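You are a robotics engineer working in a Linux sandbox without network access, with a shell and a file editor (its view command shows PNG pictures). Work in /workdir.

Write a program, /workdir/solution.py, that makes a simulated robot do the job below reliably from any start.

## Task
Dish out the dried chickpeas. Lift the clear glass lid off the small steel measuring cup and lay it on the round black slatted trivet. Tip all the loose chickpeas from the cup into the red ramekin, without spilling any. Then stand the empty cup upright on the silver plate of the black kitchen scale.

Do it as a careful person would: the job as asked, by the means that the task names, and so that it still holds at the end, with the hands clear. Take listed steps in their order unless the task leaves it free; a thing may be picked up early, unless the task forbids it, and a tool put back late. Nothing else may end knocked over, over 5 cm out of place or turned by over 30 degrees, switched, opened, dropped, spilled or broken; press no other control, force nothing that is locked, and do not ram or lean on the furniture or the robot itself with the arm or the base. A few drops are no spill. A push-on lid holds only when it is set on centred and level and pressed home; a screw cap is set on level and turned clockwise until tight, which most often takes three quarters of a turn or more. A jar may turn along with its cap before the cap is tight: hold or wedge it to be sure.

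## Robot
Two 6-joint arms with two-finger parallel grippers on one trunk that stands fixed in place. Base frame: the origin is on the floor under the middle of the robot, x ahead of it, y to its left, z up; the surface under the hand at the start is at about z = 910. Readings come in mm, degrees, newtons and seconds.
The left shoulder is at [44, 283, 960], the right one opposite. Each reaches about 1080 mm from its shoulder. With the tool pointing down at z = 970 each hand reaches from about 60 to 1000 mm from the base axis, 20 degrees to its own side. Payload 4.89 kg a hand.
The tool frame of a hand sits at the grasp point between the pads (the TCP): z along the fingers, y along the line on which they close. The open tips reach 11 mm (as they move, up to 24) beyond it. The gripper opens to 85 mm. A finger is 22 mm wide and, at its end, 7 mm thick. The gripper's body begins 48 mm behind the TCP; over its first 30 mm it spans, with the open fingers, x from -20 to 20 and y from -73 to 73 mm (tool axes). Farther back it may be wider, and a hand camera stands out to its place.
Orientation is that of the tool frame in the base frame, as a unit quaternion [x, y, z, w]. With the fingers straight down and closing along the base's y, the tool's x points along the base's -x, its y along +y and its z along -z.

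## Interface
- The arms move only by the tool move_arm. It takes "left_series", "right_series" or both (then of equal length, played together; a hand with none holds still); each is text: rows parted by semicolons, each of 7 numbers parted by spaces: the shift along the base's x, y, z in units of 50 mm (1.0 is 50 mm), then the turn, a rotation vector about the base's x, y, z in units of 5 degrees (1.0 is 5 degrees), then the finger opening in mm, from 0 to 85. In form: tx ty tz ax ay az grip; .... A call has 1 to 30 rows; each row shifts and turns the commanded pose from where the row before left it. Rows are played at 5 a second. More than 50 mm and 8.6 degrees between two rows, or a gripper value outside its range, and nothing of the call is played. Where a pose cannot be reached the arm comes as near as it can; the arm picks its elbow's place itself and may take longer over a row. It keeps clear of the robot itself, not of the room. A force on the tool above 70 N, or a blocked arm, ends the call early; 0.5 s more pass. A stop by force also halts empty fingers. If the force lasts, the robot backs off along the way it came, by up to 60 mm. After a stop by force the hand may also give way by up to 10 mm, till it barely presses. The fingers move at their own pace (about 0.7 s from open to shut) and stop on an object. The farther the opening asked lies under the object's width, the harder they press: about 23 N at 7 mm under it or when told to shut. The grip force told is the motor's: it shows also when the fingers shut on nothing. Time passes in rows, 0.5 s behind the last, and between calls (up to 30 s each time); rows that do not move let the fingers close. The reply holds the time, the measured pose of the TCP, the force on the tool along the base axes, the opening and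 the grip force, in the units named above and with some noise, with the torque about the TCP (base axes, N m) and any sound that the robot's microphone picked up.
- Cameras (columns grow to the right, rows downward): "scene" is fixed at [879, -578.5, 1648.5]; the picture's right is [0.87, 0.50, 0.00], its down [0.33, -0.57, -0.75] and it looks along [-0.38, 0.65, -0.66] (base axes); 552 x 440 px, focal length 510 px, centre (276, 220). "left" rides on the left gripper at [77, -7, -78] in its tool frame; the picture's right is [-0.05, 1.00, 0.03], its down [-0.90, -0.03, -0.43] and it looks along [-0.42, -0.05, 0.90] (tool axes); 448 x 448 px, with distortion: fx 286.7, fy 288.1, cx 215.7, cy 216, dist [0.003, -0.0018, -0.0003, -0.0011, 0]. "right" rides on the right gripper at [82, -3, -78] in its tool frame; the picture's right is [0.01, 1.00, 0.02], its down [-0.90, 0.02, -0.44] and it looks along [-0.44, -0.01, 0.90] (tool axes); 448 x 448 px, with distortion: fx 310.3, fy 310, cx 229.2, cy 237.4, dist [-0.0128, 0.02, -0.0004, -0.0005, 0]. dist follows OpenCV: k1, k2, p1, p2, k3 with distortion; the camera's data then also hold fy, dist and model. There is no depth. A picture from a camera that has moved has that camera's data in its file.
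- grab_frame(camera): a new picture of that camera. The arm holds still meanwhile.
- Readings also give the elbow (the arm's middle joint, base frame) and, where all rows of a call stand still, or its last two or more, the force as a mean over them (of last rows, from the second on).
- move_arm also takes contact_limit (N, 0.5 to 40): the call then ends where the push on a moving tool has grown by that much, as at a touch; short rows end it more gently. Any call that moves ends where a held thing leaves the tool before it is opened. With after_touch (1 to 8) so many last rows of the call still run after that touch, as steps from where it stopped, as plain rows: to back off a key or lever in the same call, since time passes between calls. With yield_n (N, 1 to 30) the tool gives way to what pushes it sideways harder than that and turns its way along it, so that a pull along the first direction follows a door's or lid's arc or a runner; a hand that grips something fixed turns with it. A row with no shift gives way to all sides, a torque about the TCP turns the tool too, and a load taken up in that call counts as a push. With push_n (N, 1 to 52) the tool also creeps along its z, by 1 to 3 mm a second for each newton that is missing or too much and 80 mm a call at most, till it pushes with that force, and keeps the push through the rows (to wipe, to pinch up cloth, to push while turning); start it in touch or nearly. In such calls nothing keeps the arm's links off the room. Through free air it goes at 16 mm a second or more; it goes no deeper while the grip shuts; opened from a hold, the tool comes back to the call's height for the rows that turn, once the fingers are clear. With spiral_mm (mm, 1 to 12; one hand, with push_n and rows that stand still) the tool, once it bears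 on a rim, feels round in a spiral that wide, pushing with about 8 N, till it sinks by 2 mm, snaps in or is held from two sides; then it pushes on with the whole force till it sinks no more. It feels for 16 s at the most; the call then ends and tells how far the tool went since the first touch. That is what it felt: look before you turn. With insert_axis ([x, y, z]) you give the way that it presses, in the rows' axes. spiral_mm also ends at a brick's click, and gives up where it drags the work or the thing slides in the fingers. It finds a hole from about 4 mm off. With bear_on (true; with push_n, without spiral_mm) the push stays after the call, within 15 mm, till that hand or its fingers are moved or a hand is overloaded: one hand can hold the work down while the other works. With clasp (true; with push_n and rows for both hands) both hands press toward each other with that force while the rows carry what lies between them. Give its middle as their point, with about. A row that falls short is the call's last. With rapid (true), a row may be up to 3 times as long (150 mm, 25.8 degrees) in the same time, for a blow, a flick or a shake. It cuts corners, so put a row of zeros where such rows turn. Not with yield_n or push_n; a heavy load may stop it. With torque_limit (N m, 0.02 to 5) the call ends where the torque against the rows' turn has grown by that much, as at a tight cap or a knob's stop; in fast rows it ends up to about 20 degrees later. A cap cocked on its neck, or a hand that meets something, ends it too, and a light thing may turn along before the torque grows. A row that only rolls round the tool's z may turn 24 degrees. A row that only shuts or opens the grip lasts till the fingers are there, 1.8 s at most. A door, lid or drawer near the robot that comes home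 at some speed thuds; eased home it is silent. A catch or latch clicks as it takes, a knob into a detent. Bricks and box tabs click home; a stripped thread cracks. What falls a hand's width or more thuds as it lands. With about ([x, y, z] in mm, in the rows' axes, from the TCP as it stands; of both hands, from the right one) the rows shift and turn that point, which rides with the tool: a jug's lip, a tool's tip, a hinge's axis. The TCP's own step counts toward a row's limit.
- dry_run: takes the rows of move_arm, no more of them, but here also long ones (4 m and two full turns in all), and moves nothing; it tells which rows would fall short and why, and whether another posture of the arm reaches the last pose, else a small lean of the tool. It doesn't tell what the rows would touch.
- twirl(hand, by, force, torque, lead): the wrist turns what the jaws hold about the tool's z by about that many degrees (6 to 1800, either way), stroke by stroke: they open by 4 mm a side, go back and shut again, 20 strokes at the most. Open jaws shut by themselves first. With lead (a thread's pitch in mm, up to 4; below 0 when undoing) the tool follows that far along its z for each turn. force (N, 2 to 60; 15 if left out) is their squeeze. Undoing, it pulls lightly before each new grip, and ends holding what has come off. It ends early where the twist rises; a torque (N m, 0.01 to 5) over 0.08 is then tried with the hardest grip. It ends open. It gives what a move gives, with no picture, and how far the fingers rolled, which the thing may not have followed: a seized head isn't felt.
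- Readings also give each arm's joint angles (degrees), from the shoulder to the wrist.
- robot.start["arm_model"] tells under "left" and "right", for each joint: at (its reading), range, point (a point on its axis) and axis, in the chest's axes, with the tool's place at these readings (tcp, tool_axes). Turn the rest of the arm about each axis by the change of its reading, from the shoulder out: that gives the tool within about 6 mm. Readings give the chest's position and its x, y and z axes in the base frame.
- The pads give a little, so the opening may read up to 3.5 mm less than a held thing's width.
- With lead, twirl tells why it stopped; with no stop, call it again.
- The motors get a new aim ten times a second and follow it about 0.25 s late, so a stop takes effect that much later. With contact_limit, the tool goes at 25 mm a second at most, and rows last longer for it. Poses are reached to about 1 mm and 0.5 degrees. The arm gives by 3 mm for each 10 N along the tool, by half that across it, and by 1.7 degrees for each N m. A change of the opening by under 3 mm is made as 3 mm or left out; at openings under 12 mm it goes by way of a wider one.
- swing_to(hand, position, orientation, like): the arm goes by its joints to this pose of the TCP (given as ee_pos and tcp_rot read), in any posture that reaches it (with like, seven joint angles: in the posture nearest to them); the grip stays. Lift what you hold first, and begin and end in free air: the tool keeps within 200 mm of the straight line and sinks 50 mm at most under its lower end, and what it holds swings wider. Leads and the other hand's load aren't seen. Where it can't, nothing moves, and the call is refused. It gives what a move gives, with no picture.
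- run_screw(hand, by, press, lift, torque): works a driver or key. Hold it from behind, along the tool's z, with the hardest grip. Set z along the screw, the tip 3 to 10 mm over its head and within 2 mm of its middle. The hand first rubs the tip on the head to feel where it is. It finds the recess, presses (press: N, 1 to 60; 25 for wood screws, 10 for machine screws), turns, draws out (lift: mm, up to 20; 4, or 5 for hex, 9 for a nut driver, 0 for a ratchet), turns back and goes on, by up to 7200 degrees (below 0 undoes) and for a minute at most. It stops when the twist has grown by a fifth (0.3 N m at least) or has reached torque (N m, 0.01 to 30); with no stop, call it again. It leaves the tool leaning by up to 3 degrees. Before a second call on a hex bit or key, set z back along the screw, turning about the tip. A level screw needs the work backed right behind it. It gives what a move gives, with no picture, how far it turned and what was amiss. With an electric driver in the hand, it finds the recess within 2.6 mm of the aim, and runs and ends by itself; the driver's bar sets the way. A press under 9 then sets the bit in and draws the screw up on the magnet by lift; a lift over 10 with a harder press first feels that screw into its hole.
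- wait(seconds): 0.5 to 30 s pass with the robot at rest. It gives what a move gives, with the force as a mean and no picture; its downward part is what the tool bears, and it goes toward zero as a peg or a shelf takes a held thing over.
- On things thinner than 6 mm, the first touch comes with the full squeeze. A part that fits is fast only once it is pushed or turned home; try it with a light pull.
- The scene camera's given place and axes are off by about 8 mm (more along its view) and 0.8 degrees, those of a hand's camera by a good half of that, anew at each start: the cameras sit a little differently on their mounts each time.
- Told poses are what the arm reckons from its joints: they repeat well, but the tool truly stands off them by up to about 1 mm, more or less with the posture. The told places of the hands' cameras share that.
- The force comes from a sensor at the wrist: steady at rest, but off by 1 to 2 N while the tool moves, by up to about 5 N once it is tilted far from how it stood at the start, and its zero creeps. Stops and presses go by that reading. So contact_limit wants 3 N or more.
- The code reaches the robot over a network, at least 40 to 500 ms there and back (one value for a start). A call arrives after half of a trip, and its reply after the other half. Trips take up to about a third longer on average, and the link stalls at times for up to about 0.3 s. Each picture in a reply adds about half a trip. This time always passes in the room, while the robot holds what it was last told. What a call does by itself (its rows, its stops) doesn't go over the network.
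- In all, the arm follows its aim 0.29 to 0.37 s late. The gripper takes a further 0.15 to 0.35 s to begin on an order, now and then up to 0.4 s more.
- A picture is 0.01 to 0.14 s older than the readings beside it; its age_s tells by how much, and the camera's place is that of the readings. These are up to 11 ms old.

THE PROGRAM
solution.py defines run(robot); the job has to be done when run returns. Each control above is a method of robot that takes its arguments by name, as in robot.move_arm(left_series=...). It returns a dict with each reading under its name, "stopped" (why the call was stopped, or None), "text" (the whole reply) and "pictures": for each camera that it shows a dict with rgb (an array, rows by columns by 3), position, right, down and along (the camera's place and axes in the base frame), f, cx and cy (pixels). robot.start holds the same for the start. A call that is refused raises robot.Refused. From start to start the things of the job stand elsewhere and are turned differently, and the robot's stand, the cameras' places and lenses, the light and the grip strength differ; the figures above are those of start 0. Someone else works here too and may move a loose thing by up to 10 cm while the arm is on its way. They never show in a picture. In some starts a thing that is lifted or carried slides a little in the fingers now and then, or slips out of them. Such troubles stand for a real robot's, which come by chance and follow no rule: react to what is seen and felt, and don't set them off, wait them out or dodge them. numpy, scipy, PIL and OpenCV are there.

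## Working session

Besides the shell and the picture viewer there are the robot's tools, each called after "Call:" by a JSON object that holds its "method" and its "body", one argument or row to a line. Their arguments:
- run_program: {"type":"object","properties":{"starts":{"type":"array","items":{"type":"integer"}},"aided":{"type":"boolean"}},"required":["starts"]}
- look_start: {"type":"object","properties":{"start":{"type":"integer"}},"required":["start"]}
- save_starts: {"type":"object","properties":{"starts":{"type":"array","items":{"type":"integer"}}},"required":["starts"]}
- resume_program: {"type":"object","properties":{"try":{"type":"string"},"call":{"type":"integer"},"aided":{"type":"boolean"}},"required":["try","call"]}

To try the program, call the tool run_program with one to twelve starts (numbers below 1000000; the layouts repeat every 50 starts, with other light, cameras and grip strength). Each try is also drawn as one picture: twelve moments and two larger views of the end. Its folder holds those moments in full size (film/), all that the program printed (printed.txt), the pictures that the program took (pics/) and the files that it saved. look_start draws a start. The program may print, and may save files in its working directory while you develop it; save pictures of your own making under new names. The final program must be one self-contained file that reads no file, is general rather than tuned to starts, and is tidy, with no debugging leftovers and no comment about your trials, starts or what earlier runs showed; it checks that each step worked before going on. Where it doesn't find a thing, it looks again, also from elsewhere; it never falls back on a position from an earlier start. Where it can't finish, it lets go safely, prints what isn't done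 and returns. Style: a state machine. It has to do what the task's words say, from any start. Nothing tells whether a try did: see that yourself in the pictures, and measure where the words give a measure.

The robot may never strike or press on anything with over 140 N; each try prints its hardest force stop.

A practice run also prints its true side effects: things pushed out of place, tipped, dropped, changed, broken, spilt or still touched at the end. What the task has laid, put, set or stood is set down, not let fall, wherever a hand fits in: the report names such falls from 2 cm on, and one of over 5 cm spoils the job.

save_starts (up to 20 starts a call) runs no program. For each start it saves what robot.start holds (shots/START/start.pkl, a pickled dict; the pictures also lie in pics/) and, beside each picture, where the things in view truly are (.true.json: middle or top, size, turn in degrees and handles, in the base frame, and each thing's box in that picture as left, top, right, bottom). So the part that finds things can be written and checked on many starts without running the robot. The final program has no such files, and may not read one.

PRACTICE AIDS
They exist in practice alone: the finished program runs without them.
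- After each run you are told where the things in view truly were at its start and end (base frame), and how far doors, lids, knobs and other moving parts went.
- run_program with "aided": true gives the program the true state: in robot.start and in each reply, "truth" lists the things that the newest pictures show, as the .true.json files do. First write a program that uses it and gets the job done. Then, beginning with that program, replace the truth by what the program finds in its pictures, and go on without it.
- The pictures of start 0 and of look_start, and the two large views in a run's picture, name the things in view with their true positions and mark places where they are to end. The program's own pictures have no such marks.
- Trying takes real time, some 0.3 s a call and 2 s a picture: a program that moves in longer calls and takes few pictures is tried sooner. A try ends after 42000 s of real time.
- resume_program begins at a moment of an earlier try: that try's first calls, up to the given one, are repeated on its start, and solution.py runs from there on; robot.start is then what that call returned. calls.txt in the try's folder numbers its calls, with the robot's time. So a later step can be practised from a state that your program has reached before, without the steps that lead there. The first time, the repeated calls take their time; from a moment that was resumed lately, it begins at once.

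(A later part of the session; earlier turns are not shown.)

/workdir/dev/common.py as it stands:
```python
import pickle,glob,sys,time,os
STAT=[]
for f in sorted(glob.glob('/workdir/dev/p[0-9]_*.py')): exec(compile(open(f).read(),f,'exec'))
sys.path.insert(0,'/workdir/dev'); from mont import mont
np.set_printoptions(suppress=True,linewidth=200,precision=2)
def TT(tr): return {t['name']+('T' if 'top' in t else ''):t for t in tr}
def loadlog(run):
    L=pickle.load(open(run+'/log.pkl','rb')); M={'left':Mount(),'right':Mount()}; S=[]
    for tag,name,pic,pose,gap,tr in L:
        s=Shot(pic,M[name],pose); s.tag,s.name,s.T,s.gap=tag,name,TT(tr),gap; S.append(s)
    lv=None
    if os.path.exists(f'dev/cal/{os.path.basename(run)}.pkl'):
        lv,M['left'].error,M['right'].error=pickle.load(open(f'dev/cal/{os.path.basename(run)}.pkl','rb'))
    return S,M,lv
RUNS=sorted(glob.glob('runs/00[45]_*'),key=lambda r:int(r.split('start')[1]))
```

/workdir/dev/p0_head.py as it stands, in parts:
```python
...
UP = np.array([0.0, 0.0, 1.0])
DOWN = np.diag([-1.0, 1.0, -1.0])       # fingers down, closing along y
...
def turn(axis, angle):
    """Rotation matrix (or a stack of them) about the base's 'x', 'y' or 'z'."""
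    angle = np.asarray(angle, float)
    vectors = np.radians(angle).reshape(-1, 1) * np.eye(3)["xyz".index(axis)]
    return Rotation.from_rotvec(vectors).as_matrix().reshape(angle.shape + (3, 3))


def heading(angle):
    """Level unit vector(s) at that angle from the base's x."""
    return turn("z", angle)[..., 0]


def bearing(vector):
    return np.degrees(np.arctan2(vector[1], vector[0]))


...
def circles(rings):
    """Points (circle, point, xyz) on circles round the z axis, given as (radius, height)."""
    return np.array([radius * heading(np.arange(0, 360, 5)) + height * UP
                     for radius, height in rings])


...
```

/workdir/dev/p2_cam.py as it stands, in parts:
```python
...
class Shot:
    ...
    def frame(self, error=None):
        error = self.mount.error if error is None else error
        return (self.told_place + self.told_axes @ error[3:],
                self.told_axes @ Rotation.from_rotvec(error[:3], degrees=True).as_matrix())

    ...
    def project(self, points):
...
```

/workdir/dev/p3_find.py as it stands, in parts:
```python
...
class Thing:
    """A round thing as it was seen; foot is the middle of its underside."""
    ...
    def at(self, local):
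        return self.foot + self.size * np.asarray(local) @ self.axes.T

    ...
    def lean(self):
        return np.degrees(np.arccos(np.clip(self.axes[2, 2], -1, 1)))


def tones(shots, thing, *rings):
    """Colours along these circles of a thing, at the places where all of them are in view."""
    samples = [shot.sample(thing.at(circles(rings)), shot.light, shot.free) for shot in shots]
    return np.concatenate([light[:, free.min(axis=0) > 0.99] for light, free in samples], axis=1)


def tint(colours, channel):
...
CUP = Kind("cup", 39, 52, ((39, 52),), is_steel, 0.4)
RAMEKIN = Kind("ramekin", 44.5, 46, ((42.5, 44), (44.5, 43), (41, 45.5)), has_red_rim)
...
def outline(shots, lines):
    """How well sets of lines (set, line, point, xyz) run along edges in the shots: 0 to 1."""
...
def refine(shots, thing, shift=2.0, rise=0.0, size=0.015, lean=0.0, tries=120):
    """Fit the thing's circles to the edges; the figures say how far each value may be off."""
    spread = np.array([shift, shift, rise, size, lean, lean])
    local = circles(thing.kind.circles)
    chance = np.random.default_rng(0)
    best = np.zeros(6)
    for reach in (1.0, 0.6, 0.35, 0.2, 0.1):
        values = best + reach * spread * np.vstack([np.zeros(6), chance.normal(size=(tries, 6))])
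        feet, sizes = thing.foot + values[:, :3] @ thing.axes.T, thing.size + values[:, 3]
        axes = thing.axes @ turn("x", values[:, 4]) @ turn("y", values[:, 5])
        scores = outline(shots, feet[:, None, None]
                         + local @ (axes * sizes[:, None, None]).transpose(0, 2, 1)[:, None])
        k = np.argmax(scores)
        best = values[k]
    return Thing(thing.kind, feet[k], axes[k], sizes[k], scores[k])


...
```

View /workdir/v/a.png

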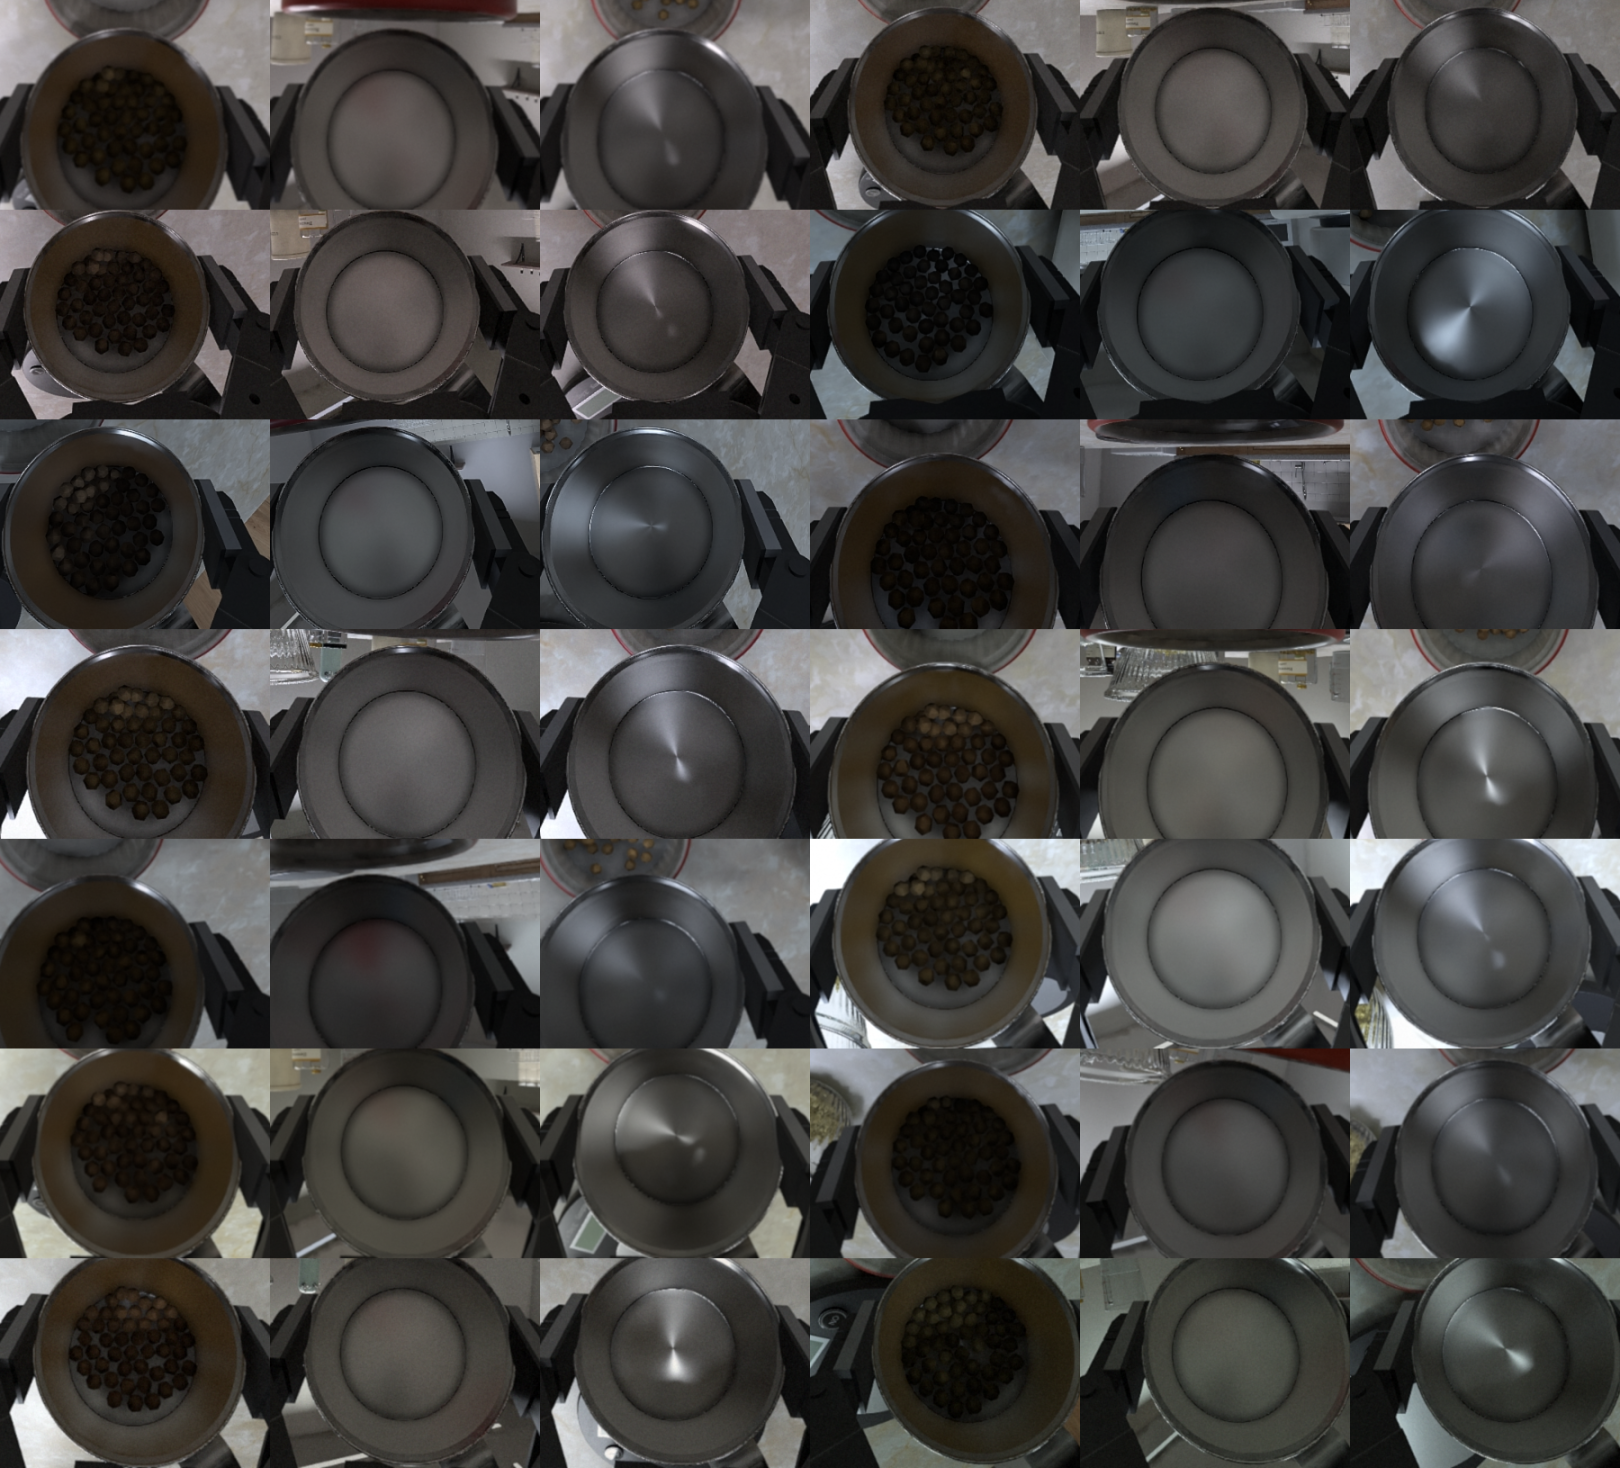

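```bash
cd /workdir; python - <<'E'
s=open('dev/p3_find.py').read()
s=s.replace('''        feet, sizes = thing.foot + values[:, :3] @ thing.axes.T, thing.size + values[:, 3]
        axes = thing.axes @ turn("x", values[:, 4]) @ turn("y", values[:, 5])
''','''        axes = thing.axes @ turn("x", values[:, 4]) @ turn("y", values[:, 5])
        feet = (thing.foot + values[:, :3] @ thing.axes.T
                + thing.kind.height * (thing.axes[:, 2] - axes[:, :, 2]))
        sizes = thing.size + values[:, 3]
''')
s=s.replace('''        return np.degrees(np.arccos(np.clip(self.axes[2, 2], -1, 1)))
''','''        return np.degrees(np.arccos(np.clip(self.axes[2, 2], -1, 1)))

    def into(self, pose):
        """The thing as seen from that pose's frame."""
        return replace(self, foot=(self.foot - pose[0]) @ pose[1], axes=pose[1].T @ self.axes)

    def out_of(self, pose):
        return replace(self, foot=pose[0] + pose[1] @ self.foot, axes=pose[1] @ self.axes)
''')
s+='''def with_handle(shots, cup):
    """The cup with its x axis along its handle, or None where no handle shows."""
    sides = np.array([[(x, side * (7.2 + 0.02 * x), 50.5) for x in range(48, 116, 2)]
                      for side in (-1, 1)])
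    ways = turn("z", np.arange(0, 360, 0.5))
    scores = outline(shots, cup.foot + cup.size * sides @ ways.transpose(0, 2, 1)[:, None])
    STAT.append((scores.max(), np.roll(scores, -scores.argmax())[40:-40].max()))  # DEBUG
    return replace(cup, axes=ways[scores.argmax()]) if scores.max() > 0.2 else None


def fit_held_cup(shot, cup):
    """Where the cup sits now, from its rim and the edge of its bottom."""
    rim = replace(CUP, circles=((39.2, 52), (38.2, 52), (36.5, 52)))
    bottom = replace(CUP, circles=((35.5, 1), (37, 1)))
    cup = refine([shot], replace(cup, kind=rim), shift=3, rise=1.5, size=0, tries=500)
    cup = refine([shot], replace(cup, kind=bottom), shift=0, size=0, lean=6, tries=300)
    return replace(cup, kind=CUP)


def shows_chickpeas(shot, vessel):
    """Whether there are specks as large as a chickpea inside the vessel, which is smooth."""
    opening = shot.project(vessel.at(circles([(0.8 * vessel.kind.radius, vessel.kind.height)])[0]))
    inside = cv2.fillConvexPoly(np.zeros(shot.grey.shape), opening.round().astype(np.int32), 1) > 0
    pea = 9 * shot.focal[0] / np.linalg.norm(vessel.top - shot.place)
    small, large = (cv2.getStructuringElement(cv2.MORPH_ELLIPSE, (int(part * pea) | 1,) * 2)
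                    for part in (0.4, 1.3))
    blue = cv2.morphologyEx(cv2.GaussianBlur(shot.light[..., 2], (0, 0), 1.2), cv2.MORPH_CLOSE, small)
    STAT.append(cv2.morphologyEx(blue, cv2.MORPH_BLACKHAT, large)[inside].max())  # DEBUG
    return cv2.morphologyEx(blue, cv2.MORPH_BLACKHAT, large)[inside].max() > 0.2


'''
open('dev/p3_find.py','w').write(s)
E
cat > dev/t_hand.py <<'E'
exec(open('dev/common.py').read())
G=turn('z',180)@turn('y',53)@DOWN
def cupc(T): t=T['measuring cup']; return np.array(t['centre'])-42.5*heading(t['yaw'])-26*UP
W=0
for run in RUNS:
    S,M,lv=loadlog(run); out=run[-7:]; D={s.tag:s for s in S}
    for tag in ('ramlook','pour60','pour115','poured','scalelook'):
        s=D[tag]; c0=Thing(CUP,G.T@[0,0,-46],G.T); c=fit_held_cup(s,c0.out_of(s.tool)); shows_chickpeas(s,c)
        out+=' |%s %.0f/%.0f s%.2f p%.2f'%((G@(c.into(s.tool).top-c0.top)).round(1),c.lean,s.T['measuring cup']['tilt'],c.score,STAT[-1])
        if tag in('pour60','poured'): shows_chickpeas(s,Thing(RAMEKIN,np.array(s.T['ramekin']['centre'])-23*UP,np.eye(3))); out+=' r%.2f'%STAT[-1]
    for s in S:
        if s.tag in('cup0','cup1'):
            c=with_handle([s],Thing(CUP,cupc(s.T),np.eye(3))); out+=' H%.0f %.2f %.2f'%(bearing(c.axes[:,0])-s.T['measuring cup']['yaw'] if c else 999,*STAT[-1])
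            W=W+np.array([outline([s],cupc(s.T)+np.array([[[(x,side*w,50.5) for x in range(x0,x0+12)] for side in(-1,1)] for w in np.arange(6,11.1,.5)])@turn('z',s.T['measuring cup']['yaw']).T) for x0 in range(48,110,12)])
    print(out)
print(6+.5*W.argmax(1),W.max(1)/31)
E
python dev/t_hand.py
```

```text
_start1 |[-0.  -0.3  0.8] 1/0 s0.33 p0.89 |[ 0.4 -0.4 -0.2] 58/60 s0.37 p0.60 r0.66 |[-0.1 -0.3  0.5] 115/115 s0.38 p0.31 |[-0.4 -0.4  1.2] 45/45 s0.31 p0.28 r0.89 |[-0.2 -0.4  0.9] 1/0 s0.26 p0.38 H-0 0.31 0.13 H1 0.41 0.21
_start2 |[-1.8 -0.6  1.9] 1/0 s0.37 p0.83 |[-2.  -1.   0.9] 58/60 s0.36 p0.60 r0.58 |[-1.6 -0.7  2. ] 114/115 s0.43 p0.22 |[-1.4 -0.6  0.8] 45/45 s0.35 p0.26 r1.09 |[-1.8 -0.8  1. ] 2/0 s0.32 p0.36 H-0 0.43 0.18 H1 0.48 0.21
_start3 |[-0.3 -0.1  0. ] 1/0 s0.39 p0.64 |[-0.1  0.3 -0.2] 57/60 s0.36 p0.63 r0.57 |[-0.1 -0.4  0.3] 114/115 s0.44 p0.25 |[-0.  -0.6 -0.1] 44/44 s0.37 p0.29 r1.03 |[ 0.1 -0.6 -0.1] 1/1 s0.31 p0.39 H0 0.44 0.10 H1 0.51 0.06
_start4 |[-1.3 -0.5  0.4] 2/0 s0.36 p0.97 |[-0.6 -0.2 -0.1] 58/60 s0.37 p1.14 r0.70 |[-0.7 -0.1  1.1] 114/115 s0.42 p0.24 |[-0.8 -0.4  0.4] 43/45 s0.39 p0.33 r0.89 |[-1.1 -0.8  0.7] 2/0 s0.35 p0.30 H0 0.37 0.11 H0 0.46 0.09 H-0 0.38 0.07
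_start5 |[-0.6 -0.7  0.8] 1/0 s0.40 p0.80 |[-0.5 -0.7  0.5] 58/60 s0.37 p0.85 r0.45 |[-1.6  0.2  2.9] 114/115 s0.43 p0.23 |[-0.6 -0.9  0.6] 45/45 s0.35 p0.20 r0.97 |[-0.3 -1.3  0.8] 2/0 s0.34 p0.25 H0 0.31 0.15 H0 0.41 0.07
_start6 |[-2.  -0.6 -0.4] 1/0 s0.36 p0.97 |[-2.9 -0.4  0.2] 57/60 s0.32 p1.05 r0.56 |[-1.3  0.1 -1.7] 116/115 s0.46 p0.15 |[-2.  -0.2 -1.4] 47/45 s0.35 p0.16 r0.80 |[-1.6 -0.7 -1.4] 1/0 s0.37 p0.29 H0 0.32 0.12 H0 0.43 0.14
_start7 |[-0.9 -0.6 -0.1] 2/0 s0.34 p0.68 |[-0.7 -0.7 -0. ] 58/60 s0.37 p0.80 r0.78 |[-1.7 -1.3  2. ] 114/115 s0.39 p0.28 |[-0.8 -0.  -0.1] 45/45 s0.38 p0.28 r1.06 |[-1.7 -1.   2. ] 2/1 s0.30 p0.31 H-0 0.36 0.21 H0 0.42 0.25
_start8 |[-1.4 -0.5  0.7] 1/0 s0.38 p0.90 |[-1.6 -0.5 -0.2] 58/60 s0.36 p0.81 r0.92 |[-1.9 -0.7  0.1] 115/115 s0.45 p0.14 |[-2.1 -0.7 -0.2] 45/45 s0.39 p0.27 r1.17 |[-3.8 -1.2  2.8] 1/1 s0.28 p0.27 H-0 0.26 0.13 H-0 0.37 0.11
_start9 |[-1.2 -0.5  1.2] 1/0 s0.35 p0.72 |[-1.4 -0.8  0.1] 58/60 s0.36 p0.65 r0.46 |[-1.2 -0.2  1.2] 110/111 s0.38 p0.19 |[-1.  -0.6 -0.4] 42/41 s0.28 p0.28 r1.07 |[-1.  -0.7 -0.2] 4/4 s0.29 p0.34 H0 0.30 0.13 H0 0.35 0.07
start10 |[-0.8 -0.6  1.6] 1/0 s0.33 p0.81 |[-0.9 -0.6  0.5] 58/60 s0.36 p0.67 r0.81 |[-0.2 -0.8  1.5] 115/115 s0.41 p0.18 |[-0.7 -0.6  1.2] 45/45 s0.34 p0.28 r1.03 |[-0.3 -1.3  1.4] 2/0 s0.29 p0.30 H4 0.23 0.07 H1 0.32 0.07
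start11 |[-2.4 -0.3  1.1] 2/1 s0.37 p0.63 |[-2.3 -0.1  1.1] 57/58 s0.37 p0.53 r0.50 |[-2.1 -0.4  1.2] 114/113 s0.40 p0.17 |[-0.8 -0.8  2.2] 38/37 s0.34 p0.27 r1.05 |[-0.9 -0.3  2.5] 8/9 s0.26 p0.36 H-0 0.29 0.05 H-0 0.43 0.06
start13 |[-0.6 -0.7  1.3] 1/1 s0.40 p0.76 |[-0.7 -0.  -0.1] 58/59 s0.38 p0.61 r0.36 |[-0.7 -0.2  1. ] 114/114 s0.40 p0.22 |[-0.7 -0.3  1.2] 44/44 s0.29 p0.25 r0.90 |[-0.4 -0.7  1.5] 1/1 s0.24 p0.32 H1 0.23 0.14 H1 0.44 0.22
start16 |[-1.5 -0.3 -0.1] 1/0 s0.36 p0.68 |[-1.7 -1.4 -0.2] 58/60 s0.35 p0.88 r0.80 |[-2.1 -0.8  1.9] 111/113 s0.38 p0.21 |[-0.5 -0.7  0.2] 43/43 s0.39 p0.30 r1.05 |[-0.4 -0.6 -0.4] 3/2 s0.30 p0.30 H0 0.36 0.10 H2 0.42 0.12 H2 0.37 0.13
start19 |[-0.3  0.2  0.5] 1/0 s0.35 p0.66 |[-0.2  0.5  1. ] 60/60 s0.32 p0.56 r0.54 |[-0.3 -0.   2.4] 114/115 s0.40 p0.19 |[-0.7  0.2  0.4] 45/45 s0.33 p0.33 r0.97 |[-0.3  0.1  0.8] 2/0 s0.30 p0.33 H0 0.39 0.07 H1 0.36 0.17 H1 0.34 0.13
[8.  7.  7.  7.5 8.  9. ] [0.38 0.4  0.47 0.43 0.27 0.15]
```

```bash
cd /workdir; python - <<'E'
s=open('dev/p3_find.py').read()
s=s[:s.index('def shows_chickpeas')]+'''def grainy_area(shot, vessel):
    """How much of the smooth vessel's inside shows round grains, in mm^2."""
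    opening = shot.project(vessel.at(circles([(0.85 * vessel.kind.radius, vessel.kind.height)])[0]))
    inside = cv2.fillConvexPoly(np.zeros(shot.grey.shape), opening.round().astype(np.int32), 1)
    scale = shot.focal[0] / np.linalg.norm(vessel.foot - shot.place)
    down, right = (slope * inside * scale
                   for slope in np.gradient(cv2.GaussianBlur(shot.grey, (0, 0), 1.3 * scale)))
    xx, yy, xy = (cv2.GaussianBlur(a * b, (0, 0), 3.5 * scale)
                  for a, b in ((right, right), (down, down), (right, down)))
    all_ways = np.sqrt(np.maximum(xx + yy - np.hypot(xx - yy, 2 * xy), 0))
    STAT.append(all_ways.max())  # DEBUG
    return (all_ways > 0.03).sum() / scale ** 2


'''
s=s.replace("side * (7.2 + 0.02 * x), 50.5) for x in range(48, 116, 2)","side * 7.4, 50.5) for x in range(50, 104, 2)")
open('dev/p3_find.py','w').write(s)
E
cat > dev/t_pea.py <<'E'
exec(open('dev/common.py').read())
G=turn('z',180)@turn('y',53)@DOWN
for run in RUNS:
    S,M,lv=loadlog(run); out=run[-7:]; D={s.tag:s for s in S}
    for tag in ('ramlook','pour60','pour115','poured','scalelook'):
        s=D[tag]; c0=Thing(CUP,G.T@[0,0,-46],G.T); c=fit_held_cup(s,c0.out_of(s.tool)); a=grainy_area(s,c)
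        out+=' | %.0f %.3f'%(a,STAT[-1])
        if tag in('pour60','poured'): a=grainy_area(s,Thing(RAMEKIN,np.array(s.T['ramekin']['centre'])-23*UP,np.eye(3))); out+=' r%.0f %.3f'%(a,STAT[-1])
        if tag=='pour115':
            g=s.grey.copy()
            for h in (6,30):
                p=c.at([31,0,h]); m=cv2.circle(np.zeros_like(g),tuple(s.project(p).astype(int)),int(4.5*300/np.linalg.norm(p-s.place)),1,-1)
                s.grey=g-.45*cv2.GaussianBlur(m,(0,0),2); a=grainy_area(s,c); out+=' one %.0f %.3f'%(a,STAT[-1])
    print(out)
E
python dev/t_pea.py
```

```text
_start1 | 6339 0.123 | 5842 0.103 r302 0.050 | 13 0.034 one 306 0.066 one 301 0.078 | 380 0.063 r4785 0.126 | 831 0.060
_start2 | 6346 0.136 | 5474 0.102 r610 0.064 | 0 0.023 one 331 0.068 one 332 0.076 | 410 0.060 r5172 0.154 | 1069 0.059
_start3 | 5653 0.122 | 5195 0.120 r538 0.066 | 0 0.024 one 310 0.070 one 299 0.079 | 718 0.066 r5292 0.139 | 1051 0.066
_start4 | 6068 0.143 | 5834 0.185 r1386 0.098 | 28 0.033 one 314 0.072 one 326 0.074 | 1260 0.101 r7093 0.175 | 1068 0.059
_start5 | 6225 0.125 | 5841 0.135 r149 0.039 | 0 0.022 one 299 0.067 one 327 0.076 | 640 0.051 r6976 0.160 | 904 0.054
_start6 | 6008 0.140 | 5979 0.124 r731 0.075 | 0 0.019 one 264 0.064 one 269 0.073 | 320 0.051 r5793 0.134 | 845 0.062
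_start7 | 6192 0.130 | 5940 0.124 r1335 0.099 | 9 0.033 one 325 0.075 one 321 0.078 | 1104 0.085 r5587 0.170 | 888 0.058
_start8 | 5927 0.144 | 6123 0.134 r1359 0.095 | 0 0.019 one 270 0.062 one 291 0.079 | 1175 0.086 r4891 0.118 | 718 0.053
_start9 | 5963 0.125 | 5607 0.099 r290 0.047 | 0 0.025 one 320 0.075 one 327 0.072 | 642 0.057 r5299 0.145 | 564 0.046
start10 | 5777 0.117 | 5281 0.114 r1093 0.095 | 0 0.019 one 273 0.063 one 311 0.080 | 498 0.053 r5960 0.161 | 908 0.058
start11 | 5964 0.116 | 5253 0.115 r373 0.061 | 0 0.027 one 316 0.064 one 351 0.087 | 1168 0.081 r5343 0.132 | 669 0.047
start13 | 6005 0.116 | 5433 0.089 r112 0.059 | 0 0.018 one 281 0.063 one 291 0.078 | 374 0.049 r5634 0.133 | 677 0.050
start16 | 5830 0.129 | 5698 0.138 r992 0.095 | 0 0.017 one 298 0.067 one 295 0.065 | 1184 0.109 r5823 0.198 | 809 0.060
start19 | 5908 0.118 | 5655 0.095 r841 0.072 | 0 0.025 one 301 0.076 one 319 0.078 | 849 0.118 r6043 0.149 | 1077 0.067
```

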